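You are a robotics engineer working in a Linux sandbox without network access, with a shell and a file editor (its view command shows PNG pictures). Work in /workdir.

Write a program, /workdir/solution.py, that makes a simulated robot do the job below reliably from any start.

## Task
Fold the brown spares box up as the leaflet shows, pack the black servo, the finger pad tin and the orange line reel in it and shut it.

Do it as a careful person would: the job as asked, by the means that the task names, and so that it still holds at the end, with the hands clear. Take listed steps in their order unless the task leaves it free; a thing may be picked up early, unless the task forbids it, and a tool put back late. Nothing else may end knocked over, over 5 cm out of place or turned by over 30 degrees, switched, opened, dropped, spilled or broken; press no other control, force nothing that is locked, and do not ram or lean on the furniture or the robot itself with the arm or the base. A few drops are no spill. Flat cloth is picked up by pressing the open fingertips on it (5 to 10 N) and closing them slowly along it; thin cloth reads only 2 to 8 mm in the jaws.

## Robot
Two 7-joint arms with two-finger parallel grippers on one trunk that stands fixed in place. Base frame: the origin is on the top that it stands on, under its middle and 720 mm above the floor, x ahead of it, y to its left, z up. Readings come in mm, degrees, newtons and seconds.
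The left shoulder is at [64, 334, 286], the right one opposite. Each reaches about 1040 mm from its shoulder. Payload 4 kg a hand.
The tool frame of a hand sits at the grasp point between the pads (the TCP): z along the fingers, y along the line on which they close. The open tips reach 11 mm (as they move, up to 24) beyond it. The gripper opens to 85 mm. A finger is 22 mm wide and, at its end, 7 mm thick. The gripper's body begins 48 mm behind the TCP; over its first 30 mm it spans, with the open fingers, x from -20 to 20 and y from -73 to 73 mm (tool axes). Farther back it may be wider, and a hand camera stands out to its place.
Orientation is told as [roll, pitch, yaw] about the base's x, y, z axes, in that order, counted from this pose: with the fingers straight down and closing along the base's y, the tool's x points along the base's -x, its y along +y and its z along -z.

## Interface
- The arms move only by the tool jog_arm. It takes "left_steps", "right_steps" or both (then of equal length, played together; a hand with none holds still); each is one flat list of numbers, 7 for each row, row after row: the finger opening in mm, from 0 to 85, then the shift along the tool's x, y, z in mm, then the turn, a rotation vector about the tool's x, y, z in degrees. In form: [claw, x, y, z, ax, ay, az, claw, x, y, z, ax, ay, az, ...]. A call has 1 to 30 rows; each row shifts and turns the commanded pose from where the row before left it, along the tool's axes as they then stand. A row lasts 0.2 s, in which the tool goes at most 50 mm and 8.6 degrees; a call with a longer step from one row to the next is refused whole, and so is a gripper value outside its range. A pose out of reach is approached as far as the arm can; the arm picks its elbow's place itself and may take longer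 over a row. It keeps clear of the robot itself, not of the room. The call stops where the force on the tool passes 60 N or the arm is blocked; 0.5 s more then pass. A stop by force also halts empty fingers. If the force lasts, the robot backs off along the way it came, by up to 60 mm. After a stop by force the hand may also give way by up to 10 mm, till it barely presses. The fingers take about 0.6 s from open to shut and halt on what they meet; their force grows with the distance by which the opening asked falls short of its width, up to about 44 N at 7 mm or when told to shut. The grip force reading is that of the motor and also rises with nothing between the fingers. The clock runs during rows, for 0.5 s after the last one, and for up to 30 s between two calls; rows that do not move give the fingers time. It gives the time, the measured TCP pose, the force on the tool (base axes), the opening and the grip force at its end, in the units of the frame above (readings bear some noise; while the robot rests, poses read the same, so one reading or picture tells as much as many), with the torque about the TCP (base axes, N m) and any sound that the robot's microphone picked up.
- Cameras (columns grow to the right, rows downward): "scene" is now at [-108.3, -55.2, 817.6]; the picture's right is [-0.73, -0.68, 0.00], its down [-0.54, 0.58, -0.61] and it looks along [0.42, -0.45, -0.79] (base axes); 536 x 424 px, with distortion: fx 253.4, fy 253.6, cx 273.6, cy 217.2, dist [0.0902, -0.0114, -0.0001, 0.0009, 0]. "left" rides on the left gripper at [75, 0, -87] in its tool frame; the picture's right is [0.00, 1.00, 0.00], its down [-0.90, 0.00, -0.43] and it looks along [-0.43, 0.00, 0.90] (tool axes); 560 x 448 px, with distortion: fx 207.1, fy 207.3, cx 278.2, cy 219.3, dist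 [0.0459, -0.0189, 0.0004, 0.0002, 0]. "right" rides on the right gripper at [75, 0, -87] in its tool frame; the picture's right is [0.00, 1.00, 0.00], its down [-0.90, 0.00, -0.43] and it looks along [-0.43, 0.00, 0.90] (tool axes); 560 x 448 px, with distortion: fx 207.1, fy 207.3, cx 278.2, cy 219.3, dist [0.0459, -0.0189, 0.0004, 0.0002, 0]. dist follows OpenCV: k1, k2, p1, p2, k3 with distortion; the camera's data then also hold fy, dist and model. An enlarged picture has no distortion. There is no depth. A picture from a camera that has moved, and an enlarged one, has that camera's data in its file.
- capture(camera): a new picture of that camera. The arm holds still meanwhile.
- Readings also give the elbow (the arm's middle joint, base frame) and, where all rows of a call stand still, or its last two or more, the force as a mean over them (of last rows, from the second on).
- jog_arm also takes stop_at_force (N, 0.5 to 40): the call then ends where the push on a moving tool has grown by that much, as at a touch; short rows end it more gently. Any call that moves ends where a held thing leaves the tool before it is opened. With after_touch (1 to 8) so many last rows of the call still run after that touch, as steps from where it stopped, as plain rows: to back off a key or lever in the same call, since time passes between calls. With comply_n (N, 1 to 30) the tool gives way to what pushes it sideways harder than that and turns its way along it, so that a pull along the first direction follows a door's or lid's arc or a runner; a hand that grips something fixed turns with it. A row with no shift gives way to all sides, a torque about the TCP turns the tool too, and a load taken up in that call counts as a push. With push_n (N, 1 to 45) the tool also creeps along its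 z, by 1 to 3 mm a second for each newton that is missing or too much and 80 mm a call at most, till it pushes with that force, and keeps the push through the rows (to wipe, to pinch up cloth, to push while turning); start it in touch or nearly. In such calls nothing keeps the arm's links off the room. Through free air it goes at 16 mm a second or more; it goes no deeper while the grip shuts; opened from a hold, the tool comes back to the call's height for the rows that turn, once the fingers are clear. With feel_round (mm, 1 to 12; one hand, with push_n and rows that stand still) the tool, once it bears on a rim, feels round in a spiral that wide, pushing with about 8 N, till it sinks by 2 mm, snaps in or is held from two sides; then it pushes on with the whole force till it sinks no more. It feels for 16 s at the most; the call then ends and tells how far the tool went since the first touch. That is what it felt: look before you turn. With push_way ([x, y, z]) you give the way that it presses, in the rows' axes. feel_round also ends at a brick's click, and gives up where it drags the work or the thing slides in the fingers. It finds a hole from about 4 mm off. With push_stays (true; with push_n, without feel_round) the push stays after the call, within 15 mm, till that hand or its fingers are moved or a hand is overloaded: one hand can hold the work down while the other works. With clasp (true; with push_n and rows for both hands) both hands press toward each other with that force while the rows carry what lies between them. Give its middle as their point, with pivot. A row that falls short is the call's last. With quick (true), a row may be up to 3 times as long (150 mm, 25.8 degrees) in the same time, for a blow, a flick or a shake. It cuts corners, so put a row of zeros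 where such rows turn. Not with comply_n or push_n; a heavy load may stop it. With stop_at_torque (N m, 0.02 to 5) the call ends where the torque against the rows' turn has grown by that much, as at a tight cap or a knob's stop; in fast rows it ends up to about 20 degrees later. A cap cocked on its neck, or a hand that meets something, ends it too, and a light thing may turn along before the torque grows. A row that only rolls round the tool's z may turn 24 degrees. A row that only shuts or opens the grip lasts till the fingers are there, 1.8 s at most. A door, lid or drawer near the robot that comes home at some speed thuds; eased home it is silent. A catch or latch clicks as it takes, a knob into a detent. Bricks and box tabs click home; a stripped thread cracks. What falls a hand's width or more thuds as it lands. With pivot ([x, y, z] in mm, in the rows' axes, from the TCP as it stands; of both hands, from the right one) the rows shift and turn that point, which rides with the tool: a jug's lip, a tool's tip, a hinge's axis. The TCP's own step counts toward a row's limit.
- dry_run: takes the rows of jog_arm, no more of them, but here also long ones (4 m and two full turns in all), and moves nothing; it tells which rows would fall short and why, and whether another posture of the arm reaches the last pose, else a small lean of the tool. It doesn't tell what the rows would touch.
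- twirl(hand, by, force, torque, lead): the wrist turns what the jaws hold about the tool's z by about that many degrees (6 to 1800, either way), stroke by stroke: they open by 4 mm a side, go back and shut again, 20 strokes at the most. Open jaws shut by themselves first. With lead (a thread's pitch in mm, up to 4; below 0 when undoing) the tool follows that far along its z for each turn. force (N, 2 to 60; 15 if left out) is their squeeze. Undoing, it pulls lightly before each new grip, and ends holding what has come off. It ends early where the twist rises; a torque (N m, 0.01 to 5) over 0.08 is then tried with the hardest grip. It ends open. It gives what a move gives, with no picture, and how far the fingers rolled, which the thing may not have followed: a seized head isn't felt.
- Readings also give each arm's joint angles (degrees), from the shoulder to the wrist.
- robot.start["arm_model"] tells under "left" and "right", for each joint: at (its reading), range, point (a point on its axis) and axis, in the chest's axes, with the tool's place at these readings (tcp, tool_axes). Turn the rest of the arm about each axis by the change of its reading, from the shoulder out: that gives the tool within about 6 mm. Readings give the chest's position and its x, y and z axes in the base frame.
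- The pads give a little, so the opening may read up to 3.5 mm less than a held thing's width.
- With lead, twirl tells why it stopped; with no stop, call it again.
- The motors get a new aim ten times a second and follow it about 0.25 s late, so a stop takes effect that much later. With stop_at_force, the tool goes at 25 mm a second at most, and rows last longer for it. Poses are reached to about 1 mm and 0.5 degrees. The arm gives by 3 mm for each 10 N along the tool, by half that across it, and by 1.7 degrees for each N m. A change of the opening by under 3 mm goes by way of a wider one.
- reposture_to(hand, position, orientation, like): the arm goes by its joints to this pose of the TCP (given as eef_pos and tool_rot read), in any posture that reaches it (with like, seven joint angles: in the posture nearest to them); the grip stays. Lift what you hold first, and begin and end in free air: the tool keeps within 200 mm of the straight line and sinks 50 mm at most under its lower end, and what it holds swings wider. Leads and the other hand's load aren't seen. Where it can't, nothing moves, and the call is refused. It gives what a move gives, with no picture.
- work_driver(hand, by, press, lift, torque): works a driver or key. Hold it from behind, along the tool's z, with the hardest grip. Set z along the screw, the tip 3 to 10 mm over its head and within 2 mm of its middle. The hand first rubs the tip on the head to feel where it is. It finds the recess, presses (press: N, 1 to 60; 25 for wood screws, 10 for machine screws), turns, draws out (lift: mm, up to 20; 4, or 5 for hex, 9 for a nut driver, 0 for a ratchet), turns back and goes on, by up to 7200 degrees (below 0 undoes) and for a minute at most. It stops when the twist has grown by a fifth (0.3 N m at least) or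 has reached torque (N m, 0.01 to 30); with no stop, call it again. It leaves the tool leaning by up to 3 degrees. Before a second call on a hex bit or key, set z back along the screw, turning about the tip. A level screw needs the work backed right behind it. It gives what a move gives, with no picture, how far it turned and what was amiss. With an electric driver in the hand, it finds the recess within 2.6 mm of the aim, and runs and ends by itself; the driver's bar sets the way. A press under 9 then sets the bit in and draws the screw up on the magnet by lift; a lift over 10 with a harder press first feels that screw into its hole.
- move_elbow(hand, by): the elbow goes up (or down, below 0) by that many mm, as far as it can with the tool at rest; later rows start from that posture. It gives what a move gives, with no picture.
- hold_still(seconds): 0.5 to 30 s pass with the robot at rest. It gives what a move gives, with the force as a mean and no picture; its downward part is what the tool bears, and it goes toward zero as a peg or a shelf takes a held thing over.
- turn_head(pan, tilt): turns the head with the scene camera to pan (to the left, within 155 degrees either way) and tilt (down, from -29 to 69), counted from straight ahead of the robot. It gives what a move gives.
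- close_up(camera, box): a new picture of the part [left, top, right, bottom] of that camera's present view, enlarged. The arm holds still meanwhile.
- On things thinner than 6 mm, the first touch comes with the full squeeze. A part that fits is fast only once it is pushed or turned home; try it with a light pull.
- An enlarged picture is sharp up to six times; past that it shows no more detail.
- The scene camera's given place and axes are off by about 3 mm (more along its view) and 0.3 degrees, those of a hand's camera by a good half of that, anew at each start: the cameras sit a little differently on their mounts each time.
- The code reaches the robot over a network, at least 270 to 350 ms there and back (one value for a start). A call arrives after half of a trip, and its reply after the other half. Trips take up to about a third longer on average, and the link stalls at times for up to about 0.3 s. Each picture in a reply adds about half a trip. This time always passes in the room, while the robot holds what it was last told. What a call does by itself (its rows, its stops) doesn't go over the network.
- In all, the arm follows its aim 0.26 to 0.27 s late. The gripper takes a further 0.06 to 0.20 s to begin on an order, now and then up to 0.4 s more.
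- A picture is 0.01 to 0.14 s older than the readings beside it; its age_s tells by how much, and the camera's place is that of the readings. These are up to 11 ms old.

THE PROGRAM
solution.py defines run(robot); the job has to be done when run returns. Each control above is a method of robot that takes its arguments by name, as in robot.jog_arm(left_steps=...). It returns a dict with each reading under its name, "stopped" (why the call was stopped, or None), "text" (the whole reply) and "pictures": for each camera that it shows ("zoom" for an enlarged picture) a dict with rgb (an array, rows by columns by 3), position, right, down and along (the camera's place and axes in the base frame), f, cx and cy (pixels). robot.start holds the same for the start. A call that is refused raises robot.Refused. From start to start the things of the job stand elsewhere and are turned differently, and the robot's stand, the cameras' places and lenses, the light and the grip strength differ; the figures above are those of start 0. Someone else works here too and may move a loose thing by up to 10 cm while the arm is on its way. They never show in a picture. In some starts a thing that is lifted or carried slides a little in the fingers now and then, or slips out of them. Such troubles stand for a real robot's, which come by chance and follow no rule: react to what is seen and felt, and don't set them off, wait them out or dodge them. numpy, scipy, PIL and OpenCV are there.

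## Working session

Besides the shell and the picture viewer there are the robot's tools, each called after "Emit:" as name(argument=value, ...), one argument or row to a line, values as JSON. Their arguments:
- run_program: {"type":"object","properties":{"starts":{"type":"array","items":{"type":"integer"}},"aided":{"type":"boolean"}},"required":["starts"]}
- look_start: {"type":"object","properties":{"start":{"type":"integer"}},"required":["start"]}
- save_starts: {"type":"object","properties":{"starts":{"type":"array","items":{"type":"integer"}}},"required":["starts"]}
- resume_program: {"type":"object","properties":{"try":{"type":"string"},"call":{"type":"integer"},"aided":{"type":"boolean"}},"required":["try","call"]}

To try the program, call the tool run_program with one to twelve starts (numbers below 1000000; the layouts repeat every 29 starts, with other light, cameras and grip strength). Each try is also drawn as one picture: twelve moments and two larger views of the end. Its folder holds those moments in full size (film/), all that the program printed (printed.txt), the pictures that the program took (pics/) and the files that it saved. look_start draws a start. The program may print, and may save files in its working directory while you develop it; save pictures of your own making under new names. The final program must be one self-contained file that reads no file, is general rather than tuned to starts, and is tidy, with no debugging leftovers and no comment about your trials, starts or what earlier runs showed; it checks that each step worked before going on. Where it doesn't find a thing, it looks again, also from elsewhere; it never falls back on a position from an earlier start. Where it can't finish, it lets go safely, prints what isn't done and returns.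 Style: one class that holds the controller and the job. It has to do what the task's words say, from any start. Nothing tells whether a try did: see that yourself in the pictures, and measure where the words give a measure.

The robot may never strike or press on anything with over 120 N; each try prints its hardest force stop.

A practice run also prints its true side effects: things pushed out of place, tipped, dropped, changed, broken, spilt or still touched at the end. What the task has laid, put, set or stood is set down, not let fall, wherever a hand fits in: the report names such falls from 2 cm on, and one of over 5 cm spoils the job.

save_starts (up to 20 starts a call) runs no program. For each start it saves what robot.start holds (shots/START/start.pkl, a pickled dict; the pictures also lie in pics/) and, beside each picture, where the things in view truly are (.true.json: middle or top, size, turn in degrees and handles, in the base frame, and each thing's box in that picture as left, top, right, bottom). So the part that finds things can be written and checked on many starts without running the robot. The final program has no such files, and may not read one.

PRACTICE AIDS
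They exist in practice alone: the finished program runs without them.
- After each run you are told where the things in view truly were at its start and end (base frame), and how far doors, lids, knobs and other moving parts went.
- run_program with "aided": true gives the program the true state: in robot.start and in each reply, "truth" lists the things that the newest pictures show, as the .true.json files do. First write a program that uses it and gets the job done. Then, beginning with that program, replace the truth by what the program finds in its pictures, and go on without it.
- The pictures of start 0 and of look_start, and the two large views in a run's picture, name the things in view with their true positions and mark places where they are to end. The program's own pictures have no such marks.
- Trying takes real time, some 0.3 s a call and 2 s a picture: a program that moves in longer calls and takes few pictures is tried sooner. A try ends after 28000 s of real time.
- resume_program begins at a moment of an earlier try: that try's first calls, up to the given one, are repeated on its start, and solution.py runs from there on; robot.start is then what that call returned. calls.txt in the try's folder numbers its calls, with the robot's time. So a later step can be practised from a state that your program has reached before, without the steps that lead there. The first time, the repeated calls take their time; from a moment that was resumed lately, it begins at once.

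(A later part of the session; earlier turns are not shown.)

Emit:
run_program(
  starts=[66,83,71,78,58,81,60,63,67,70,79,86],
  aided=true,
)

```text
start 66: the program ran to its end; ended at 826 s after 344 calls; force stops 0; side effects: none; picture: runs/075_start66/film.png
truly, at the start (base frame, mm): brown spares box middle [261.0, 147.0, 2.0], turned 4.0 degrees; black servo middle [186.0, -198.0, 10.0], turned -17.0 degrees; brown spares box inside top [261.0, 149.0, 3.0], turned 4.0 degrees; finger pad tin middle [185.0, -110.0, 10.0], turned -99.0 degrees; orange line reel middle [323.0, -158.0, 10.0], turned -28.0 degrees; leaflet middle [517.0, 153.0, 133.0], turned -87.0 degrees; brown spares box right side middle [377.0, 156.0, 2.0], turned to 0.0 degrees (shut 90.0, open 0.0); brown spares box right back ear middle [368.0, 276.0, 2.0], turned to 0.0 degrees (shut 90.0, open 0.0); brown spares box right front ear middle [386.0, 34.0, 2.0], turned to -0.0 degrees (shut 90.0, open 0.0); brown spares box right lid wing middle [349.0, 395.0, 2.0], turned to 0.0 degrees (shut 90.0, open 0.0); brown spares box back wall middle [252.0, 268.0, 2.0], turned to -0.0 degrees (shut 90.0, open 0.0); brown spares box front wall middle [270.0, 26.0, 2.0], turned to -0.0 degrees (shut 90.0, open 0.0); brown spares box inner wall middle [275.0, -29.0, 2.0], turned to 0.0 degrees (shut 90.0, open 0.0); brown spares box lid middle [244.0, 384.0, 2.0], turned to 0.0 degrees (shut 90.0, open 0.0); brown spares box wall top middle [272.0, -1.0, 2.0], turned to -0.0 degrees (shut 90.0, open 0.0); brown spares box left side middle [146.0, 139.0, 2.0], turned to 0.0 degrees (shut 90.0, open 0.0)
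truly, at the end (base frame, mm): brown spares box wall top middle [469.0, -302.0, 51.0], turned to 87.0 degrees (shut 90.0, open 0.0); brown spares box left side middle [338.0, -289.0, 26.0], turned to 89.5 degrees (shut 90.0, open 0.0); brown spares box left lid wing middle [341.0, -281.0, 29.0], turned to 97.9 degrees (shut 90.0, open 0.0); brown spares box front wall middle [471.0, -305.0, 26.0], turned to 89.4 degrees (shut 90.0, open 0.0); brown spares box inner wall middle [466.0, -300.0, 27.0], turned to 92.2 degrees (shut 90.0, open 0.0); brown spares box lid flap middle [463.0, -296.0, 26.0], turned to 85.8 degrees (shut 90.0, open 0.0); leaflet middle [517.0, 153.0, 133.0], turned -87.0 degrees; brown spares box lid middle [405.0, -225.0, 48.0], turned to 93.9 degrees (shut 90.0, open 0.0); brown spares box back wall middle [347.0, -155.0, 26.0], turned to 87.6 degrees (shut 90.0, open 0.0); brown spares box right side middle [480.0, -172.0, 26.0], turned to 89.5 degrees (shut 90.0, open 0.0)
truly, parts that move: brown spares box right side turns from 90 (shut) to 0 (open) degrees: 0 at the start, 0 to 161.3 on the way, 89.5 at the end; brown spares box right back ear turns from 90 (shut) to 0 (open) degrees: 0 at the start, -78.7 to 149.8 on the way, 89.5 at the end; brown spares box right front ear turns from 90 (shut) to 0 (open) degrees: -0 at the start, -78.7 to 162.1 on the way, 89.6 at the end; brown spares box right lid wing turns from 90 (shut) to 0 (open) degrees: 0 at the start, 0 to 172 on the way, 99 at the end; brown spares box back wall turns from 90 (shut) to 0 (open) degrees: -0 at the start, -0.2 to 90.5 on the way, 87.6 at the end; brown spares box front wall turns from 90 (shut) to 0 (open) degrees: -0 at the start, -0.1 to 90.9 on the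 way, 89.4 at the end; brown spares box inner wall turns from 90 (shut) to 0 (open) degrees: 0 at the start, 0 to 109.7 on the way, 92.2 at the end; brown spares box lid turns from 90 (shut) to 0 (open) degrees: 0 at the start, -5.9 to 93.9 on the way, 93.9 at the end
end 825.4 ['lid'] setbacks 0.4

start 83: the program ran to its end; ended at 1287 s after 489 calls; force stops 0; side effects: none; picture: runs/075_start83/film.png
truly, at the start (base frame, mm): brown spares box middle [54.0, -174.0, 2.0], turned -1.0 degrees; black servo middle [-1.0, -428.0, 10.0], turned -11.0 degrees; brown spares box inside top [54.0, -172.0, 3.0], turned -1.0 degrees; finger pad tin middle [203.0, -419.0, 10.0], turned 81.0 degrees; orange line reel middle [311.0, -499.0, 10.0], turned 159.0 degrees; leaflet middle [422.0, -210.0, 133.0], turned -89.0 degrees; brown spares box right back ear middle [171.0, -55.0, 2.0], turned to 0.0 degrees (shut 90.0, open 0.0); brown spares box right lid wing middle [163.0, 65.0, 2.0], turned to 0.0 degrees (shut 90.0, open 0.0); brown spares box right side middle [170.0, -175.0, 2.0], turned to 0.0 degrees (shut 90.0, open 0.0); brown spares box back wall middle [55.0, -53.0, 2.0], turned to -0.0 degrees (shut 90.0, open 0.0); brown spares box right front ear middle [168.0, -298.0, 2.0], turned to -0.0 degrees (shut 90.0, open 0.0); brown spares box lid middle [57.0, 63.0, 2.0], turned to 0.0 degrees (shut 90.0, open 0.0)
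truly, at the end (base frame, mm): brown spares box middle [178.0, -12.0, 2.0], turned 12.0 degrees; black servo middle [41.0, -487.0, 10.0], turned -1.0 degrees; brown spares box inside top [178.0, -10.0, 3.0], turned 12.0 degrees; finger pad tin middle [190.0, -486.0, 10.0], turned 71.0 degrees; orange line reel middle [311.0, -499.0, 10.0], turned 159.0 degrees; brown spares box right lid wing middle [231.0, 246.0, 2.0], turned to 0.0 degrees (shut 90.0, open 0.0); brown spares box right back ear middle [223.0, 95.0, 28.0], turned to 86.0 degrees (shut 90.0, open 0.0); brown spares box lid middle [128.0, 220.0, 2.0], turned to -0.1 degrees (shut 90.0, open 0.0); brown spares box lid flap middle [105.0, 329.0, 2.0], turned to 0.0 degrees (shut 90.0, open 0.0); leaflet middle [422.0, -210.0, 133.0], turned -89.0 degrees; brown spares box back wall middle [152.0, 107.0, 2.0], turned to 0.1 degrees (shut 90.0, open 0.0); brown spares box right side middle [270.0, 8.0, 26.0], turned to 84.8 degrees (shut 90.0, open 0.0); brown spares box inner wall middle [214.0, -179.0, 17.0], turned to 38.1 degrees (shut 90.0, open 0.0); brown spares box wall top middle [209.0, -158.0, 2.0], turned to 1.3 degrees (shut 90.0, open 0.0); brown spares box left lid wing middle [24.0, 201.0, 2.0], turned to 0.0 degrees (shut 90.0, open 0.0); brown spares box left back ear middle [93.0, 68.0, 29.0], turned to 85.2 degrees (shut 90.0, open 0.0)
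truly, parts that move: brown spares box right back ear turns from 90 (shut) to 0 (open) degrees: 0 at the start, -78.1 to 153.2 on the way, 86 at the end; brown spares box right lid wing turns from 90 (shut) to 0 (open) degrees: 0 at the start, 0 to 0 on the way, 0 at the end; brown spares box right side turns from 90 (shut) to 0 (open) degrees: 0 at the start, -0.1 to 161.1 on the way, 84.8 at the end; brown spares box back wall turns from 90 (shut) to 0 (open) degrees: -0 at the start, -0.3 to 0.4 on the way, 0.1 at the end; brown spares box right front ear turns from 90 (shut) to 0 (open) degrees: -0 at the start, -78.1 to 158 on the way, 89.1 at the end; brown spares box lid turns from 90 (shut) to 0 (open) degrees: 0 at the start, -0.4 to 0.2 on the way, -0.1 at the end; brown spares box inner wall turns from 90 (shut) to 0 (open) degrees: 0 at the start, 0 to 97.9 on the way, 38.1 at the end; brown spares box wall top turns from 90 (shut) to 0 (open) degrees: -0 at the start, -0 to 16.9 on the way, 1.3 at the end
end 1287.3 ['left back ear'] setbacks 8

start 71: the program ran to its end; ended at 599 s after 254 calls; force stops 0; side effects: none; picture: runs/075_start71/film.png
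truly, at the start (base frame, mm): brown spares box middle [192.0, 140.0, 2.0], turned -19.0 degrees; black servo middle [44.0, -211.0, 10.0], turned -23.0 degrees; brown spares box inside top [193.0, 142.0, 3.0], turned -19.0 degrees; finger pad tin middle [143.0, -237.0, 10.0], turned 167.0 degrees; orange line reel middle [378.0, -135.0, 10.0], turned -105.0 degrees; leaflet middle [509.0, 190.0, 133.0], turned -90.0 degrees; brown spares box right back ear middle [341.0, 217.0, 2.0], turned to 0.0 degrees (shut 90.0, open 0.0); brown spares box right side middle [302.0, 103.0, 2.0], turned to 0.0 degrees (shut 90.0, open 0.0); brown spares box right lid wing middle [371.0, 334.0, 2.0], turned to 0.0 degrees (shut 90.0, open 0.0); brown spares box right front ear middle [263.0, -13.0, 2.0], turned to -0.0 degrees (shut 90.0, open 0.0); brown spares box back wall middle [232.0, 255.0, 2.0], turned to -0.0 degrees (shut 90.0, open 0.0); brown spares box lid middle [269.0, 365.0, 2.0], turned to 0.0 degrees (shut 90.0, open 0.0)
truly, at the end (base frame, mm): brown spares box middle [326.0, -212.0, 2.0], turned 13.0 degrees; black servo middle [44.0, -211.0, 10.0], turned -23.0 degrees; brown spares box inside top [325.0, -210.0, 3.0], turned 13.0 degrees; finger pad tin middle [426.0, 591.0, 10.0], turned 167.0 degrees; orange line reel middle [310.0, 619.0, 10.0], turned -104.0 degrees; brown spares box wall top middle [346.0, -303.0, 51.0], turned to 90.3 degrees (shut 90.0, open 0.0); brown spares box front wall middle [347.0, -306.0, 26.0], turned to 89.4 degrees (shut 90.0, open 0.0); brown spares box inner wall middle [345.0, -299.0, 26.0], turned to 88.9 degrees (shut 90.0, open 0.0); leaflet middle [509.0, 190.0, 133.0], turned -90.0 degrees; brown spares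 box right side middle [415.0, -191.0, 26.0], turned to 89.2 degrees (shut 90.0, open 0.0); brown spares box left side middle [236.0, -232.0, 26.0], turned to 89.6 degrees (shut 90.0, open 0.0); brown spares box lid flap middle [251.0, 120.0, 18.0], turned to 56.3 degrees (shut 90.0, open 0.0); brown spares box right back ear middle [367.0, -103.0, 26.0], turned to 83.5 degrees (shut 90.0, open 0.0); brown spares box right lid wing middle [354.0, 41.0, 20.0], turned to 101.3 degrees (shut 90.0, open 0.0); brown spares box left back ear middle [241.0, -131.0, 26.0], turned to 81.7 degrees (shut 90.0, open 0.0); brown spares box back wall middle [299.0, -93.0, 2.0], turned to -0.0 degrees (shut 90.0, open 0.0)
truly, parts that move: brown spares box right back ear turns from 90 (shut) to 0 (open) degrees: 0 at the start, -78.9 to 148.8 on the way, 83.5 at the end; brown spares box right side turns from 90 (shut) to 0 (open) degrees: 0 at the start, -0.1 to 161.4 on the way, 89.2 at the end; brown spares box right lid wing turns from 90 (shut) to 0 (open) degrees: 0 at the start, 0 to 172 on the way, 101.3 at the end; brown spares box right front ear turns from 90 (shut) to 0 (open) degrees: -0 at the start, -78.9 to 156.7 on the way, 89.6 at the end; brown spares box back wall turns from 90 (shut) to 0 (open) degrees: -0 at the start, -0.2 to 1.1 on the way, -0 at the end; brown spares box lid turns from 90 (shut) to 0 (open) degrees: 0 at the start, -0.4 to 0.3 on the way, 0 at the end; brown spares box front wall turns from 90 (shut) to 0 (open) degrees: -0 at the start, -0.1 to 90.8 on the way, 89.4 at the end; brown spares box wall top turns from 90 (shut) to 0 (open) degrees: -0 at the start, -0 to 96.9 on the way, 90.3 at the end
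end 598.5 ['lid flap'] setbacks 8

start 78: the program ran to its end; ended at 795 s after 341 calls; force stops 0; side effects: none; picture: runs/075_start78/film.png
truly, at the start (base frame, mm): brown spares box middle [208.0, 111.0, 2.0], turned 14.0 degrees; black servo middle [9.0, -190.0, 10.0], turned 54.0 degrees; brown spares box inside top [207.0, 113.0, 3.0], turned 14.0 degrees; finger pad tin middle [311.0, -127.0, 10.0], turned 126.0 degrees; orange line reel middle [405.0, -179.0, 10.0], turned -166.0 degrees; leaflet middle [525.0, 105.0, 133.0], turned -92.0 degrees; brown spares box right front ear middle [349.0, 20.0, 2.0], turned to -0.0 degrees (shut 90.0, open 0.0); brown spares box right side middle [320.0, 139.0, 2.0], turned to 0.0 degrees (shut 90.0, open 0.0); brown spares box front wall middle [236.0, -6.0, 2.0], turned to -0.0 degrees (shut 90.0, open 0.0); brown spares box right back ear middle [291.0, 256.0, 2.0], turned to 0.0 degrees (shut 90.0, open 0.0); brown spares box wall top middle [243.0, -33.0, 2.0], turned to -0.0 degrees (shut 90.0, open 0.0); brown spares box inner wall middle [250.0, -60.0, 2.0], turned to 0.0 degrees (shut 90.0, open 0.0)
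truly, at the end (base frame, mm): brown spares box middle [334.0, -254.0, 2.0], turned 28.0 degrees; brown spares box wall top middle [378.0, -336.0, 51.0], turned to 88.7 degrees (shut 90.0, open 0.0); brown spares box front wall middle [380.0, -339.0, 26.0], turned to 89.4 degrees (shut 90.0, open 0.0); brown spares box inner wall middle [377.0, -333.0, 27.0], turned to 90.4 degrees (shut 90.0, open 0.0); leaflet middle [525.0, 105.0, 133.0], turned -92.0 degrees; brown spares box lid middle [331.0, -248.0, 48.0], turned to 93.7 degrees (shut 90.0, open 0.0); brown spares box left side middle [253.0, -297.0, 26.0], turned to 89.4 degrees (shut 90.0, open 0.0); brown spares box left lid wing middle [259.0, -290.0, 29.0], turned to 100.3 degrees (shut 90.0, open 0.0); brown spares box right side middle [415.0, -211.0, 26.0], turned to 89.4 degrees (shut 90.0, open 0.0); brown spares box back wall middle [288.0, -168.0, 26.0], turned to 87.6 degrees (shut 90.0, open 0.0)
truly, parts that move: brown spares box right front ear turns from 90 (shut) to 0 (open) degrees: -0 at the start, -77.1 to 161.9 on the way, 89.6 at the end; brown spares box right side turns from 90 (shut) to 0 (open) degrees: 0 at the start, 0 to 160.9 on the way, 89.4 at the end; brown spares box front wall turns from 90 (shut) to 0 (open) degrees: -0 at the start, -0.1 to 90.8 on the way, 89.4 at the end; brown spares box right back ear turns from 90 (shut) to 0 (open) degrees: 0 at the start, -77 to 155 on the way, 89.5 at the end; brown spares box wall top turns from 90 (shut) to 0 (open) degrees: -0 at the start, -0 to 91.5 on the way, 88.7 at the end; brown spares box inner wall turns from 90 (shut) to 0 (open) degrees: 0 at the start, 0 to 109.7 on the way, 90.4 at the end; brown spares box left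 front ear turns from 90 (shut) to 0 (open) degrees: -0 at the start, -78 to 152.9 on the way, 89.6 at the end; brown spares box left side turns from 90 (shut) to 0 (open) degrees: 0 at the start, 0 to 161.1 on the way, 89.4 at the end
end 794.5 ['lid'] setbacks 0.4

start 58: the program ran to its end; ended at 730 s after 312 calls; force stops 0; side effects: none; picture: runs/075_start58/film.png
truly, at the start (base frame, mm): brown spares box middle [274.0, -395.0, 2.0], turned 76.0 degrees; black servo middle [477.0, -571.0, 10.0], turned -32.0 degrees; brown spares box inside top [272.0, -394.0, 3.0], turned 76.0 degrees; finger pad tin middle [426.0, -644.0, 10.0], turned 170.0 degrees; orange line reel middle [608.0, -422.0, 10.0], turned 155.0 degrees; leaflet middle [529.0, -107.0, 133.0], turned -44.0 degrees; brown spares box left side middle [247.0, -507.0, 2.0], turned to 0.0 degrees (shut 90.0, open 0.0); brown spares box left front ear middle [366.0, -536.0, 2.0], turned to -0.0 degrees (shut 90.0, open 0.0); brown spares box left back ear middle [130.0, -479.0, 2.0], turned to 0.0 degrees (shut 90.0, open 0.0); brown spares box right side middle [301.0, -282.0, 2.0], turned to 0.0 degrees (shut 90.0, open 0.0); brown spares box right front ear middle [420.0, -311.0, 2.0], turned to -0.0 degrees (shut 90.0, open 0.0); brown spares box right back ear middle [184.0, -253.0, 2.0], turned to 0.0 degrees (shut 90.0, open 0.0)
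truly, at the end (base frame, mm): brown spares box middle [395.0, -330.0, 2.0], turned 58.0 degrees; brown spares box left side middle [346.0, -408.0, 26.0], turned to 89.5 degrees (shut 90.0, open 0.0); brown spares box wall top middle [474.0, -381.0, 51.0], turned to 86.3 degrees (shut 90.0, open 0.0); brown spares box front wall middle [477.0, -382.0, 26.0], turned to 89.4 degrees (shut 90.0, open 0.0); brown spares box inner wall middle [471.0, -379.0, 27.0], turned to 92.8 degrees (shut 90.0, open 0.0); brown spares box back wall middle [313.0, -278.0, 26.0], turned to 87.5 degrees (shut 90.0, open 0.0); brown spares box lid middle [389.0, -327.0, 48.0], turned to 93.8 degrees (shut 90.0, open 0.0); leaflet middle [529.0, -107.0, 133.0], turned -44.0 degrees; brown spares box right side middle [444.0, -253.0, 26.0], turned to 89.7 degrees (shut 90.0, open 0.0)
truly, parts that move: brown spares box left side turns from 90 (shut) to 0 (open) degrees: 0 at the start, -0.1 to 161 on the way, 89.5 at the end; brown spares box left front ear turns from 90 (shut) to 0 (open) degrees: -0 at the start, -77.7 to 155.6 on the way, 89.6 at the end; brown spares box left back ear turns from 90 (shut) to 0 (open) degrees: 0 at the start, -77.7 to 151 on the way, 89.5 at the end; brown spares box right side turns from 90 (shut) to 0 (open) degrees: 0 at the start, 0 to 160.1 on the way, 89.7 at the end; brown spares box right front ear turns from 90 (shut) to 0 (open) degrees: -0 at the start, -73.9 to 154.7 on the way, 89.6 at the end; brown spares box right back ear turns from 90 (shut) to 0 (open) degrees: 0 at the start, -73.9 to 157.6 on the way, 89.4 at the end; brown spares box wall top turns from 90 (shut) to 0 (open) degrees: -0 at the start, -0 to 96.5 on the way, 86.3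 at the end; brown spares box inner wall turns from 90 (shut) to 0 (open) degrees: 0 at the start, 0 to 108.6 on the way, 92.8 at the end
end 729.5 ['lid'] setbacks 0

start 81: the program ran to its end; ended at 821 s after 344 calls; force stops 0; side effects: none; picture: runs/075_start81/film.png
truly, at the start (base frame, mm): brown spares box middle [196.0, 104.0, 2.0], turned -18.0 degrees; black servo middle [166.0, -173.0, 10.0], turned 113.0 degrees; brown spares box inside top [197.0, 105.0, 3.0], turned -18.0 degrees; finger pad tin middle [352.0, -264.0, 10.0], turned 137.0 degrees; orange line reel middle [313.0, -115.0, 10.0], turned 150.0 degrees; leaflet middle [521.0, 86.0, 133.0], turned -95.0 degrees; brown spares box right back ear middle [344.0, 183.0, 2.0], turned to 0.0 degrees (shut 90.0, open 0.0); brown spares box right side middle [307.0, 68.0, 2.0], turned to 0.0 degrees (shut 90.0, open 0.0); brown spares box right lid wing middle [372.0, 300.0, 2.0], turned to 0.0 degrees (shut 90.0, open 0.0); brown spares box right front ear middle [269.0, -49.0, 2.0], turned to -0.0 degrees (shut 90.0, open 0.0); brown spares box back wall middle [234.0, 219.0, 2.0], turned to -0.0 degrees (shut 90.0, open 0.0)
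truly, at the end (base frame, mm): leaflet middle [521.0, 86.0, 133.0], turned -95.0 degrees; brown spares box back wall middle [277.0, -2.0, 26.0], turned to 87.5 degrees (shut 90.0, open 0.0); brown spares box wall top middle [245.0, -190.0, 51.0], turned to 85.6 degrees (shut 90.0, open 0.0); brown spares box front wall middle [244.0, -193.0, 26.0], turned to 89.4 degrees (shut 90.0, open 0.0); brown spares box inner wall middle [245.0, -186.0, 27.0], turned to 93.5 degrees (shut 90.0, open 0.0); brown spares box right side middle [351.0, -114.0, 26.0], turned to 89.4 degrees (shut 90.0, open 0.0); brown spares box lid middle [262.0, -91.0, 49.0], turned to 93.5 degrees (shut 90.0, open 0.0); brown spares box left lid wing middle [179.0, -80.0, 30.0], turned to 98.8 degrees (shut 90.0, open 0.0); brown spares box left side middle [171.0, -82.0, 26.0], turned to 89.8 degrees (shut 90.0, open 0.0)
truly, parts that move: brown spares box right back ear turns from 90 (shut) to 0 (open) degrees: 0 at the start, -74.7 to 149 on the way, 89.4 at the end; brown spares box right side turns from 90 (shut) to 0 (open) degrees: 0 at the start, 0 to 160 on the way, 89.4 at the end; brown spares box right lid wing turns from 90 (shut) to 0 (open) degrees: 0 at the start, 0 to 172 on the way, 98.2 at the end; brown spares box right front ear turns from 90 (shut) to 0 (open) degrees: -0 at the start, -67.7 to 163 on the way, 89.6 at the end; brown spares box back wall turns from 90 (shut) to 0 (open) degrees: -0 at the start, -0.9 to 90.5 on the way, 87.5 at the end; brown spares box inner wall turns from 90 (shut) to 0 (open) degrees: 0 at the start, 0 to 109.9 on the way, 93.5 at the end; brown spares box wall top turns from 90 (shut) to 0 (open) degrees: -0 at the start, -0 to 97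 on the way, 85.6 at the end; brown spares box front wall turns from 90 (shut) to 0 (open) degrees: -0 at the start, -0.1 to 90.9 on the way, 89.4 at the end
end 820.9 ['lid'] setbacks 0

start 60: the program ran to its end; ended at 876 s after 343 calls; force stops 0; side effects: none; picture: runs/075_start60/film.png
truly, at the start (base frame, mm): brown spares box middle [225.0, 120.0, 2.0], turned -5.0 degrees; black servo middle [64.0, -155.0, 10.0], turned 34.0 degrees; brown spares box inside top [225.0, 122.0, 3.0], turned -5.0 degrees; finger pad tin middle [166.0, -149.0, 10.0], turned -140.0 degrees; orange line reel middle [465.0, -87.0, 10.0], turned 90.0 degrees; leaflet middle [515.0, 276.0, 133.0], turned -86.0 degrees; brown spares box right back ear middle [351.0, 231.0, 2.0], turned to 0.0 degrees (shut 90.0, open 0.0); brown spares box right side middle [341.0, 110.0, 2.0], turned to 0.0 degrees (shut 90.0, open 0.0); brown spares box right lid wing middle [351.0, 351.0, 2.0], turned to 0.0 degrees (shut 90.0, open 0.0); brown spares box back wall middle [235.0, 241.0, 2.0], turned to -0.0 degrees (shut 90.0, open 0.0); brown spares box right front ear middle [330.0, -12.0, 2.0], turned to -0.0 degrees (shut 90.0, open 0.0); brown spares box lid middle [245.0, 356.0, 2.0], turned to 0.0 degrees (shut 90.0, open 0.0); brown spares box front wall middle [215.0, -1.0, 2.0], turned to -0.0 degrees (shut 90.0, open 0.0); brown spares box inner wall middle [210.0, -56.0, 2.0], turned to 0.0 degrees (shut 90.0, open 0.0); brown spares box left back ear middle [120.0, 250.0, 2.0], turned to 0.0 degrees (shut 90.0, open 0.0); brown spares box wall top middle [213.0, -29.0, 2.0], turned to -0.0 degrees (shut 90.0, open 0.0)
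truly, at the end (base frame, mm): brown spares box middle [413.0, -191.0, 2.0], turned 42.0 degrees; brown spares box inside top [412.0, -189.0, 3.0], turned 42.0 degrees; leaflet middle [515.0, 276.0, 133.0], turned -86.0 degrees; brown spares box left side middle [345.0, -251.0, 26.0], turned to 89.6 degrees (shut 90.0, open 0.0); brown spares box left lid wing middle [347.0, -243.0, 28.0], turned to 98.2 degrees (shut 90.0, open 0.0); brown spares box wall top middle [475.0, -261.0, 51.0], turned to 88.8 degrees (shut 90.0, open 0.0); brown spares box front wall middle [477.0, -263.0, 26.0], turned to 89.4 degrees (shut 90.0, open 0.0); brown spares box inner wall middle [473.0, -258.0, 27.0], turned to 90.4 degrees (shut 90.0, open 0.0); brown spares box lid flap middle [470.0, -254.0, 24.0], turned to 85.4 degrees (shut 90.0, open 0.0); brown spares box lid middle [409.0, -185.0, 48.0], turned to 94.3 degrees (shut 90.0, open 0.0); brown spares box left back ear middle [303.0, -163.0, 26.0], turned to 89.5 degrees (shut 90.0, open 0.0); brown spares box back wall middle [348.0, -118.0, 26.0], turned to 87.6 degrees (shut 90.0, open 0.0); brown spares box right side middle [482.0, -130.0, 26.0], turned to 89.6 degrees (shut 90.0, open 0.0)
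truly, parts that move: brown spares box right back ear turns from 90 (shut) to 0 (open) degrees: 0 at the start, -77.6 to 152.1 on the way, 89.5 at the end; brown spares box right side turns from 90 (shut) to 0 (open) degrees: 0 at the start, 0 to 161 on the way, 89.6 at the end; brown spares box right lid wing turns from 90 (shut) to 0 (open) degrees: 0 at the start, 0 to 172 on the way, 98.5 at the end; brown spares box back wall turns from 90 (shut) to 0 (open) degrees: -0 at the start, -0.2 to 90.5 on the way, 87.6 at the end; brown spares box right front ear turns from 90 (shut) to 0 (open) degrees: -0 at the start, -77.6 to 159.9 on the way, 89.6 at the end; brown spares box lid turns from 90 (shut) to 0 (open) degrees: 0 at the start, -0.3 to 94.3 on the way, 94.3 at the end; brown spares box front wall turns from 90 (shut) to 0 (open) degrees: -0 at the start, -0.1 to 90.9 on the way, 89.4 at the end; brown spares box inner wall turns from 90 (shut) to 0 (open) degrees: 0 at the start, 0 to 110.3 on the way, 90.4 at the end
end 876.0 ['lid'] setbacks 1

start 63: the program ran to its end; ended at 862 s after 356 calls; force stops 0; side effects: none; picture: runs/075_start63/film.png
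truly, at the start (base frame, mm): brown spares box middle [186.0, 62.0, 2.0], turned -17.0 degrees; black servo middle [193.0, -233.0, 10.0], turned 95.0 degrees; brown spares box inside top [187.0, 64.0, 3.0], turned -17.0 degrees; finger pad tin middle [16.0, -152.0, 10.0], turned 132.0 degrees; orange line reel middle [351.0, -109.0, 10.0], turned -1.0 degrees; leaflet middle [498.0, 222.0, 133.0], turned -95.0 degrees; brown spares box right back ear middle [333.0, 143.0, 2.0], turned to 0.0 degrees (shut 90.0, open 0.0); brown spares box right side middle [297.0, 28.0, 2.0], turned to 0.0 degrees (shut 90.0, open 0.0); brown spares box right lid wing middle [359.0, 260.0, 2.0], turned to 0.0 degrees (shut 90.0, open 0.0); brown spares box back wall middle [222.0, 178.0, 2.0], turned to -0.0 degrees (shut 90.0, open 0.0); brown spares box lid middle [257.0, 289.0, 2.0], turned to 0.0 degrees (shut 90.0, open 0.0); brown spares box right front ear middle [261.0, -89.0, 2.0], turned to -0.0 degrees (shut 90.0, open 0.0)
truly, at the end (base frame, mm): leaflet middle [498.0, 222.0, 133.0], turned -95.0 degrees; brown spares box wall top middle [311.0, -274.0, 51.0], turned to 87.9 degrees (shut 90.0, open 0.0); brown spares box front wall middle [312.0, -277.0, 26.0], turned to 89.4 degrees (shut 90.0, open 0.0); brown spares box inner wall middle [311.0, -270.0, 27.0], turned to 91.2 degrees (shut 90.0, open 0.0); brown spares box lid flap middle [310.0, -265.0, 27.0], turned to 86.1 degrees (shut 90.0, open 0.0); brown spares box right side middle [387.0, -167.0, 26.0], turned to 89.9 degrees (shut 90.0, open 0.0); brown spares box lid middle [296.0, -174.0, 49.0], turned to 93.6 degrees (shut 90.0, open 0.0); brown spares box left lid wing middle [214.0, -190.0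, 30.0], turned to 100.7 degrees (shut 90.0, open 0.0); brown spares box left side middle [206.0, -195.0, 26.0], turned to 89.4 degrees (shut 90.0, open 0.0); brown spares box back wall middle [282.0, -85.0, 26.0], turned to 87.5 degrees (shut 90.0, open 0.0)
truly, parts that move: brown spares box right back ear turns from 90 (shut) to 0 (open) degrees: 0 at the start, -78.9 to 151.6 on the way, 89.4 at the end; brown spares box right side turns from 90 (shut) to 0 (open) degrees: 0 at the start, 0 to 161.4 on the way, 89.9 at the end; brown spares box right lid wing turns from 90 (shut) to 0 (open) degrees: 0 at the start, 0 to 172 on the way, 98.6 at the end; brown spares box back wall turns from 90 (shut) to 0 (open) degrees: -0 at the start, -0.9 to 90.5 on the way, 87.5 at the end; brown spares box lid turns from 90 (shut) to 0 (open) degrees: 0 at the start, -0.4 to 93.6 on the way, 93.6 at the end; brown spares box right front ear turns from 90 (shut) to 0 (open) degrees: -0 at the start, -78.9 to 156.8 on the way, 89.6 at the end; brown spares box front wall turns from 90 (shut) to 0 (open) degrees: -0 at the start, -0.1 to 90.8 on the way, 89.4 at the end; brown spares box wall top turns from 90 (shut) to 0 (open) degrees: -0 at the start, -0 to 96.8 on the way, 87.9 at the end
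end 861.5 ['lid'] setbacks 0.4

start 67: the program ran to its end; ended at 1056 s after 443 calls; force stops 0; side effects: none; picture: runs/075_start67/film.png
truly, at the start (base frame, mm): brown spares box middle [156.0, 147.0, 2.0], turned 4.0 degrees; black servo middle [157.0, -128.0, 10.0], turned 74.0 degrees; brown spares box inside top [156.0, 148.0, 3.0], turned 4.0 degrees; finger pad tin middle [223.0, -304.0, 10.0], turned 34.0 degrees; orange line reel middle [295.0, -130.0, 10.0], turned -84.0 degrees; leaflet middle [506.0, 189.0, 133.0], turned -93.0 degrees; brown spares box right front ear middle [280.0, 32.0, 2.0], turned to -0.0 degrees (shut 90.0, open 0.0); brown spares box right side middle [272.0, 154.0, 2.0], turned to 0.0 degrees (shut 90.0, open 0.0); brown spares box right back ear middle [264.0, 274.0, 2.0], turned to 0.0 degrees (shut 90.0, open 0.0); brown spares box front wall middle [164.0, 26.0, 2.0], turned to -0.0 degrees (shut 90.0, open 0.0); brown spares box wall top middle [166.0, -2.0, 2.0], turned to -0.0 degrees (shut 90.0, open 0.0); brown spares box inner wall middle [167.0, -30.0, 2.0], turned to 0.0 degrees (shut 90.0, open 0.0)
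truly, at the end (base frame, mm): brown spares box middle [267.0, 113.0, 2.0], turned -2.0 degrees; black servo middle [269.0, 161.0, 13.0], turned -1.0 degrees; brown spares box inside top [267.0, 115.0, 3.0], turned -2.0 degrees; finger pad tin middle [235.0, 106.0, 13.0], turned 45.0 degrees; orange line reel middle [295.0, 106.0, 13.0], turned -111.0 degrees; brown spares box lid flap middle [279.0, 448.0, 53.0], turned to 57.4 degrees (shut 90.0, open 0.0); brown spares box right lid wing middle [360.0, 346.0, 42.0], turned to 97.8 degrees (shut 90.0, open 0.0); brown spares box lid middle [276.0, 349.0, 23.0], turned to -3.3 degrees (shut 90.0, open 0.0); brown spares box left lid wing middle [192.0, 352.0, 42.0], turned to 100.4 degrees (shut 90.0, open 0.0); brown spares box wall top middle [264.0, 20.0, 51.0], turned to 90.5 degrees (shut 90.0, open 0.0); leaflet middle [506.0, 189.0, 133.0], turned -93.0 degrees; brown spares box right back ear middle [335.0, 206.0, 26.0], turned to 85.8 degrees (shut 90.0, open 0.0); brown spares box front wall middle [263.0, 16.0, 26.0], turned to 89.4 degrees (shut 90.0, open 0.0); brown spares box back wall middle [271.0, 234.0, 6.0], turned to 11.0 degrees (shut 90.0, open 0.0); brown spares box left back ear middle [206.0, 211.0, 26.0], turned to 84.7 degrees (shut 90.0, open 0.0); brown spares box right side middle [359.0, 110.0, 26.0], turned to 89.7 degrees (shut 90.0, open 0.0)
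truly, parts that move: brown spares box right front ear turns from 90 (shut) to 0 (open) degrees: -0 at the start, -77.9 to 149.2 on the way, 89.6 at the end; brown spares box right side turns from 90 (shut) to 0 (open) degrees: 0 at the start, 0 to 161.1 on the way, 89.7 at the end; brown spares box right back ear turns from 90 (shut) to 0 (open) degrees: 0 at the start, -77.8 to 152.5 on the way, 85.8 at the end; brown spares box front wall turns from 90 (shut) to 0 (open) degrees: -0 at the start, -0.1 to 91 on the way, 89.4 at the end; brown spares box wall top turns from 90 (shut) to 0 (open) degrees: -0 at the start, -0 to 97 on the way, 90.5 at the end; brown spares box inner wall turns from 90 (shut) to 0 (open) degrees: 0 at the start, 0 to 108 on the way, 88.7 at the end; brown spares box left front ear turns from 90 (shut) to 0 (open) degrees: -0 at the start, -78.3 to 155.3 on the way, 89.6 at the end; brown spares box left side turns from 90 (shut) to 0 (open) degrees: 0 at the start, 0 to 161.2 on the way, 89.9 at the end
end 1055.7 ['lid flap'] setbacks 8

start 70: the program ran to its end; ended at 698 s after 292 calls; force stops 0; side effects: none; picture: runs/075_start70/film.png
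truly, at the start (base frame, mm): brown spares box middle [212.0, -213.0, 2.0], turned 75.0 degrees; black servo middle [286.0, -540.0, 10.0], turned 23.0 degrees; brown spares box inside top [210.0, -212.0, 3.0], turned 75.0 degrees; finger pad tin middle [467.0, -590.0, 10.0], turned 155.0 degrees; orange line reel middle [436.0, -430.0, 10.0], turned 165.0 degrees; leaflet middle [433.0, 35.0, 133.0], turned -43.0 degrees; brown spares box right front ear middle [360.0, -133.0, 2.0], turned to -0.0 degrees (shut 90.0, open 0.0); brown spares box inner wall middle [382.0, -259.0, 2.0], turned to 0.0 degrees (shut 90.0, open 0.0); brown spares box wall top middle [356.0, -252.0, 2.0], turned to -0.0 degrees (shut 90.0, open 0.0); brown spares box front wall middle [329.0, -244.0, 2.0], turned to -0.0 degrees (shut 90.0, open 0.0); brown spares box right side middle [242.0, -100.0, 2.0], turned to 0.0 degrees (shut 90.0, open 0.0)
truly, at the end (base frame, mm): brown spares box middle [456.0, -302.0, 2.0], turned 72.0 degrees; leaflet middle [433.0, 35.0, 133.0], turned -43.0 degrees; brown spares box left side middle [428.0, -389.0, 26.0], turned to 89.5 degrees (shut 90.0, open 0.0); brown spares box left lid wing middle [426.0, -381.0, 29.0], turned to 97.5 degrees (shut 90.0, open 0.0); brown spares box lid middle [450.0, -300.0, 48.0], turned to 93.9 degrees (shut 90.0, open 0.0); brown spares box back wall middle [363.0, -272.0, 26.0], turned to 87.6 degrees (shut 90.0, open 0.0); brown spares box wall top middle [545.0, -331.0, 51.0], turned to 86.9 degrees (shut 90.0, open 0.0); brown spares box inner wall middle [542.0, -330.0, 27.0], turned to 92.2 degrees (shut 90.0, open 0.0); brown spares box front wall middle [548.0, -332.0, 26.0], turned to 89.4 degrees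 (shut 90.0, open 0.0); brown spares box right lid wing middle [478.0, -221.0, 29.0], turned to 98.7 degrees (shut 90.0, open 0.0); brown spares box right side middle [485.0, -215.0, 26.0], turned to 89.7 degrees (shut 90.0, open 0.0)
truly, parts that move: brown spares box right front ear turns from 90 (shut) to 0 (open) degrees: -0 at the start, -77.1 to 150.6 on the way, 89.6 at the end; brown spares box inner wall turns from 90 (shut) to 0 (open) degrees: 0 at the start, 0 to 108.4 on the way, 92.2 at the end; brown spares box wall top turns from 90 (shut) to 0 (open) degrees: -0 at the start, -0 to 96.5 on the way, 86.9 at the end; brown spares box front wall turns from 90 (shut) to 0 (open) degrees: -0 at the start, -0.1 to 91.1 on the way, 89.4 at the end; brown spares box right side turns from 90 (shut) to 0 (open) degrees: 0 at the start, 0 to 160.8 on the way, 89.7 at the end; brown spares box left front ear turns from 90 (shut) to 0 (open) degrees: -0 at the start, -65.6 to 148.7 on the way, 89.6 at the end; brown spares box left side turns from 90 (shut) to 0 (open) degrees: 0 at the start, 0 to 159.2 on the way, 89.5 at the end; brown spares box left back ear turns from 90 (shut) to 0 (open) degrees: 0 at the start, -72.2 to 153.1 on the way, 89.5 at the end
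end 697.6 ['lid'] setbacks 0

start 79: the program ran to its end; ended at 856 s after 340 calls; force stops 0; side effects: none; picture: runs/075_start79/film.png
truly, at the start (base frame, mm): brown spares box middle [180.0, 138.0, 2.0], turned 10.0 degrees; black servo middle [204.0, -116.0, 10.0], turned -159.0 degrees; brown spares box inside top [180.0, 139.0, 3.0], turned 10.0 degrees; finger pad tin middle [377.0, -39.0, 10.0], turned -118.0 degrees; orange line reel middle [377.0, -118.0, 10.0], turned 75.0 degrees; leaflet middle [468.0, 263.0, 133.0], turned -83.0 degrees; brown spares box right side middle [295.0, 158.0, 2.0], turned to 0.0 degrees (shut 90.0, open 0.0); brown spares box right back ear middle [273.0, 277.0, 2.0], turned to 0.0 degrees (shut 90.0, open 0.0); brown spares box right front ear middle [316.0, 38.0, 2.0], turned to -0.0 degrees (shut 90.0, open 0.0); brown spares box back wall middle [159.0, 257.0, 2.0], turned to -0.0 degrees (shut 90.0, open 0.0); brown spares box front wall middle [202.0, 18.0, 2.0], turned to -0.0 degrees (shut 90.0, open 0.0); brown spares box right lid wing middle [242.0, 393.0, 2.0], turned to 0.0 degrees (shut 90.0, open 0.0); brown spares box wall top middle [207.0, -9.0, 2.0], turned to -0.0 degrees (shut 90.0, open 0.0); brown spares box inner wall middle [211.0, -36.0, 2.0], turned to 0.0 degrees (shut 90.0, open 0.0); brown spares box lid middle [138.0, 371.0, 2.0], turned to 0.0 degrees (shut 90.0, open 0.0)
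truly, at the end (base frame, mm): brown spares box wall top middle [295.0, -227.0, 51.0], turned to 86.0 degrees (shut 90.0, open 0.0); leaflet middle [468.0, 263.0, 133.0], turned -83.0 degrees; brown spares box front wall middle [295.0, -230.0, 26.0], turned to 89.4 degrees (shut 90.0, open 0.0); brown spares box inner wall middle [294.0, -223.0, 27.0], turned to 93.1 degrees (shut 90.0, open 0.0); brown spares box lid flap middle [294.0, -218.0, 28.0], turned to 86.6 degrees (shut 90.0, open 0.0); brown spares box right side middle [378.0, -126.0, 26.0], turned to 90.0 degrees (shut 90.0, open 0.0); brown spares box right lid wing middle [370.0, -122.0, 30.0], turned to 98.4 degrees (shut 90.0, open 0.0); brown spares box lid middle [286.0, -126.0, 49.0], turned to 93.1 degrees (shut 90.0, open 0.0); brown spares box left lid wing middle [203.0, -136.0, 30.0], turned to 98.4 degrees (shut 90.0, open 0.0); brown spares box left side middle [195.0, -141.0, 26.0], turned to 89.3 degrees (shut 90.0, open 0.0); brown spares box back wall middle [279.0, -36.0, 26.0], turned to 87.5 degrees (shut 90.0, open 0.0)
truly, parts that move: brown spares box right side turns from 90 (shut) to 0 (open) degrees: 0 at the start, 0 to 161.3 on the way, 90 at the end; brown spares box right back ear turns from 90 (shut) to 0 (open) degrees: 0 at the start, -78.6 to 152.6 on the way, 89.4 at the end; brown spares box right front ear turns from 90 (shut) to 0 (open) degrees: -0 at the start, -78.7 to 159.4 on the way, 89.6 at the end; brown spares box back wall turns from 90 (shut) to 0 (open) degrees: -0 at the start, -0.2 to 90.5 on the way, 87.5 at the end; brown spares box front wall turns from 90 (shut) to 0 (open) degrees: -0 at the start, -0.1 to 90.8 on the way, 89.4 at the end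; brown spares box right lid wing turns from 90 (shut) to 0 (open) degrees: 0 at the start, 0 to 172 on the way, 98.4 at the end; brown spares box wall top turns from 90 (shut) to 0 (open) degrees: -0 at the start, -0 to 91.3 on the way, 86 at the end; brown spares box inner wall turns from 90 (shut) to 0 (open) degrees: 0 at the start, 0 to 109.2 on the way, 93.1 at the end
end 856.2 ['lid'] setbacks 0

start 86: the program ran to its end; ended at 748 s after 316 calls; force stops 0; side effects: none; picture: runs/075_start86/film.png
truly, at the start (base frame, mm): brown spares box middle [271.0, -289.0, 2.0], turned 51.0 degrees; black servo middle [452.0, -433.0, 10.0], turned -166.0 degrees; brown spares box inside top [270.0, -288.0, 3.0], turned 51.0 degrees; finger pad tin middle [336.0, -542.0, 10.0], turned 69.0 degrees; orange line reel middle [517.0, -495.0, 10.0], turned -101.0 degrees; leaflet middle [411.0, -31.0, 133.0], turned -49.0 degrees; brown spares box right front ear middle [439.0, -275.0, 2.0], turned to -0.0 degrees (shut 90.0, open 0.0); brown spares box inner wall middle [409.0, -399.0, 2.0], turned to 0.0 degrees (shut 90.0, open 0.0); brown spares box wall top middle [388.0, -382.0, 2.0], turned to -0.0 degrees (shut 90.0, open 0.0); brown spares box front wall middle [366.0, -365.0, 2.0], turned to -0.0 degrees (shut 90.0, open 0.0); brown spares box right side middle [344.0, -198.0, 2.0], turned to 0.0 degrees (shut 90.0, open 0.0); brown spares box left front ear middle [295.0, -456.0, 2.0], turned to -0.0 degrees (shut 90.0, open 0.0); brown spares box right back ear middle [249.0, -123.0, 2.0], turned to 0.0 degrees (shut 90.0, open 0.0); brown spares box right lid wing middle [149.0, -56.0, 2.0], turned to 0.0 degrees (shut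 90.0, open 0.0); brown spares box left side middle [199.0, -380.0, 2.0], turned to 0.0 degrees (shut 90.0, open 0.0); brown spares box back wall middle [176.0, -214.0, 2.0], turned to -0.0 degrees (shut 90.0, open 0.0)
truly, at the end (base frame, mm): leaflet middle [411.0, -31.0, 133.0], turned -49.0 degrees; brown spares box left side middle [339.0, -427.0, 26.0], turned to 89.7 degrees (shut 90.0, open 0.0); brown spares box wall top middle [466.0, -396.0, 51.0], turned to 85.2 degrees (shut 90.0, open 0.0); brown spares box inner wall middle [463.0, -394.0, 27.0], turned to 93.9 degrees (shut 90.0, open 0.0); brown spares box lid middle [380.0, -344.0, 48.0], turned to 94.1 degrees (shut 90.0, open 0.0); brown spares box back wall middle [302.0, -298.0, 26.0], turned to 87.6 degrees (shut 90.0, open 0.0); brown spares box right side middle [433.0, -269.0, 26.0], turned to 89.5 degrees (shut 90.0, open 0.0)
truly, parts that move: brown spares box right front ear turns from 90 (shut) to 0 (open) degrees: -0 at the start, -77.6 to 153.6 on the way, 89.6 at the end; brown spares box inner wall turns from 90 (shut) to 0 (open) degrees: 0 at the start, 0 to 108.6 on the way, 93.9 at the end; brown spares box wall top turns from 90 (shut) to 0 (open) degrees: -0 at the start, -0 to 91.6 on the way, 85.2 at the end; brown spares box front wall turns from 90 (shut) to 0 (open) degrees: -0 at the start, -0 to 90.8 on the way, 89.4 at the end; brown spares box right side turns from 90 (shut) to 0 (open) degrees: 0 at the start, 0 to 161 on the way, 89.5 at the end; brown spares box left front ear turns from 90 (shut) to 0 (open) degrees: -0 at the start, -77.7 to 155.9 on the way, 89.6 at the end; brown spares box right back ear turns from 90 (shut) to 0 (open) degrees: 0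 at the start, -77.6 to 151.1 on the way, 89.5 at the end; brown spares box right lid wing turns from 90 (shut) to 0 (open) degrees: 0 at the start, 0 to 172 on the way, 98.3 at the end
end 747.3 ['lid'] setbacks 0
```

```bash
cd /workdir; for s in 83 71 67; do echo "== $s"; grep -E "setback|^ +in |PLAN|^END|KEY.*short" runs/075_start$s/log.txt | cut -c1-190; done; for s in 66 78 60 63; do echo "== $s"; grep -E "setback|KEY.*short" runs/075_start$s/log.txt | cut -c1-150; done
```

```text
== 83
6 PLAN [56, -91, 0]RS [228, 97, -16]LS,RBE [253, 185, -40]RFE [275, 210, -49]LFE [277, 192, -74]LBE [271, 131, -39]FW,RLW,LLW,LF,BW [73, 146, -98]lid cpu 200
   in fold
211 509   . setback: the front wall did not stay folded: |  | box [ 4. -0.] 0.4  
215 PLAN [161, 68, 12]FW [194, 28, -23]RLW,LLW,LF,BW [40, 175, -91]lid cpu 269
   in fold
256 641   . setback: the front wall did not stay folded: |  
260 PLAN [162, 71, 12]FW [210, 50, -21]RLW,LLW,LF,BW [40, 175, -91]lid cpu 324
   in fold
291 752   . setback: the front wall did not stay folded: |  
297 PLAN [163, 72, 13]FW [210, 50, -21]RLW,LLW,LF,BW [40, 175, -91]lid cpu 367
   in fold
329 859   . setback: the front wall did not stay folded: |  
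335 PLAN [163, 71, 13]FW [210, 50, -21]RLW,LLW,LF,BW [40, 175, -91]lid cpu 405
   in fold
367 961   . setback: the front wall did not stay folded: |  
373 PLAN [162, 72, 12]FW [210, 50, -21]RLW,LLW,LF,BW [40, 175, -91]lid cpu 436
   in fold
405 1057   . setback: the front wall did not stay folded: |  
411 PLAN [163, 72, 13]FW [210, 50, -21]RLW,LLW,LF,BW [40, 175, -91]lid cpu 474
   in fold
443 1162   . setback: the front wall did not stay folded: |  
449 PLAN [163, 72, 13]FW [210, 50, -21]RLW,LLW,LF,BW [40, 175, -91]lid cpu 511
   in fold
481 1265   . setback: the front wall did not stay folded: |  
Not finished, as too many setbacks. Not folded: front wall, right lid wing, left lid wing, lid flap, back wall, lid. Not packed: black servo, finger pad tin, orange line reel.
END 1287.3 cpu 534 ['left back ear'] 
== 71
3 PLAN [218, 219, -18]RS [247, -47, 23]LS,RFE,RBE,LBE [343, -133, 41]LFE,FW,RLW,LLW,LF,BW,lid cpu 27
   in park < clear_way < slide_to
17 64   . setback: no free spot was found for the black servo: |  
21 PLAN [296, -118, 52]LS,RFE,LFE,RBE,LBE,FW,RLW,LLW [307, -130, 13]LF,BW,lid cpu 44
   in park < pack
212 513   . setback: no free spot was found for the black servo: |  
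216 PLAN [306, -131, 13]BW,lid cpu 74
   in park < pack
216 518   . setback: no free spot was found for the black servo: |  
220 PLAN [306, -132, 13]BW,lid cpu 81
   in park < pack
220 528   . setback: no free spot was found for the black servo: |  
226 PLAN [307, -127, 12]BW,lid cpu 87
   in park < pack
226 544   . setback: no free spot was found for the black servo: |  
232 PLAN [309, -127, 12]BW,lid cpu 93
   in park < pack
232 556   . setback: no free spot was found for the black servo: |  
238 PLAN [308, -128, 12]BW,lid cpu 99
   in park < pack
238 568   . setback: no free spot was found for the black servo: |  
244 PLAN [308, -128, 13]BW,lid cpu 106
   in park < pack
244 579   . setback: no free spot was found for the black servo: |  
Not finished, as too many setbacks. Not folded: back wall, lid. Not packed: black servo, finger pad tin, orange line reel.
END 598.5 cpu 107 ['lid flap'] 
== 67
3 PLAN [190, 197, 4]RS,LS,RFE [177, 75, 10]RBE [329, -138, 51]LFE,LBE,FW,RLW,LLW,LF,BW [304, -123, 12]lid cpu 34
160 KEY right hand out of reach, approached as far as the arm can row 3 (row 3: the arm would meet the other arm; short by 3.0 mm and 7.0 degrees)
   in must_move < bring < bring < take_up < take_up < sweep_ear < fold
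160 394   . setback: a move ended early (out of reach): |  
165 PLAN [333, -139, 51]LBE,FW,RLW,LLW,LF,BW [272, -97, 7]lid cpu 68
170 KEY right hand out of reach, approached as far as the arm can row 5 (row 5: the arm would meet the other arm; short by 3.0 mm and 8.0 degrees)
   in must_move < bring < bring < take_up < take_up < sweep_ear < fold
170 424   . setback: a move ended early (out of reach): |  
175 PLAN [336, -169, 40]LBE,FW,RLW,LLW,LF,BW,lid cpu 76
190 KEY left hand out of reach, approached as far as the arm can row 9 (row 9: the arm would meet the other arm; short by 9.0 mm and 2.0 degrees)
   in must_move < bring < bring < take_up < take_up < sweep_ear < fold
190 471   . setback: a move ended early (out of reach): |  
198 PLAN [337, -170, 40]LBE,FW,RLW,LLW,LF,BW,lid cpu 86
202 KEY left hand out of reach, approached as far as the arm can row 9 (row 9: the arm would meet the other arm; short by 32.0 mm and 1.0 degrees)
   in must_move < bring < bring < take_up < take_up < sweep_ear < fold
202 503   . setback: a move ended early (out of reach): |  
210 PLAN [306, -108, 47]LBE,FW,RLW,LLW,LF,BW [286, -85, 9]lid cpu 101
374 KEY left hand out of reach, approached as far as the arm can row 17 (row 17: the arm would meet the other arm; short by 14.0 mm and 1.0 degrees)
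   in must_move < crease_back < fold
374 912   . setback: a move ended early (out of reach): | LBE87 RLW99 lid9 
380 PLAN [264, -81, -1]BW,lid cpu 133
   in bring < bring < take_up < take_up < crease_back < fold
392 955   . setback: no free way for the arms: | BW11 LBE85 RLW98 lid-4 LF57 
396 PLAN [261, -21, 6]BW,lid cpu 145
   in bring < bring < take_up < take_up < crease_back < fold
406 984   . setback: no free way for the arms: |  
414 PLAN [269, 198, -2]BW,lid cpu 157
   in bring < bring < take_up < take_up < crease_back < fold
423 1024   . setback: no free way for the arms: | lid-3 
Not finished, as too many setbacks. Not folded: back wall, lid. Not packed: nothing.
END 1055.7 cpu 161 ['lid flap'] 
== 66
11 45   . setback: the black servo is not in the hand: |  
== 78
206 KEY right hand out of reach, approached as far as the arm can row 4 (row 4: the arm would meet the other arm; short by 18.0 mm and 0.0 degrees)
243 576   . setback: the black servo is not in the hand: |  
326 KEY left hand out of reach, approached as far as the arm can row 4 (row 4: the arm would meet the other arm; short by 11.0 mm and 0.0 degrees)
== 60
123 KEY right hand out of reach, approached as far as the arm can row 3 (row 3: the arm would meet the other arm; short by 8.0 mm and 0.0 degrees)
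124 KEY right hand out of reach, approached as far as the arm can row 1 (row 1: the arm would meet the other arm; short by 10.0 mm and 0.0 degrees)
124 312   . setback: the hands could not be lifted clear: |  | box [ 49. 164.] 10.4  
== 63
64 167   . setback: the black servo is not in the hand: |  
```

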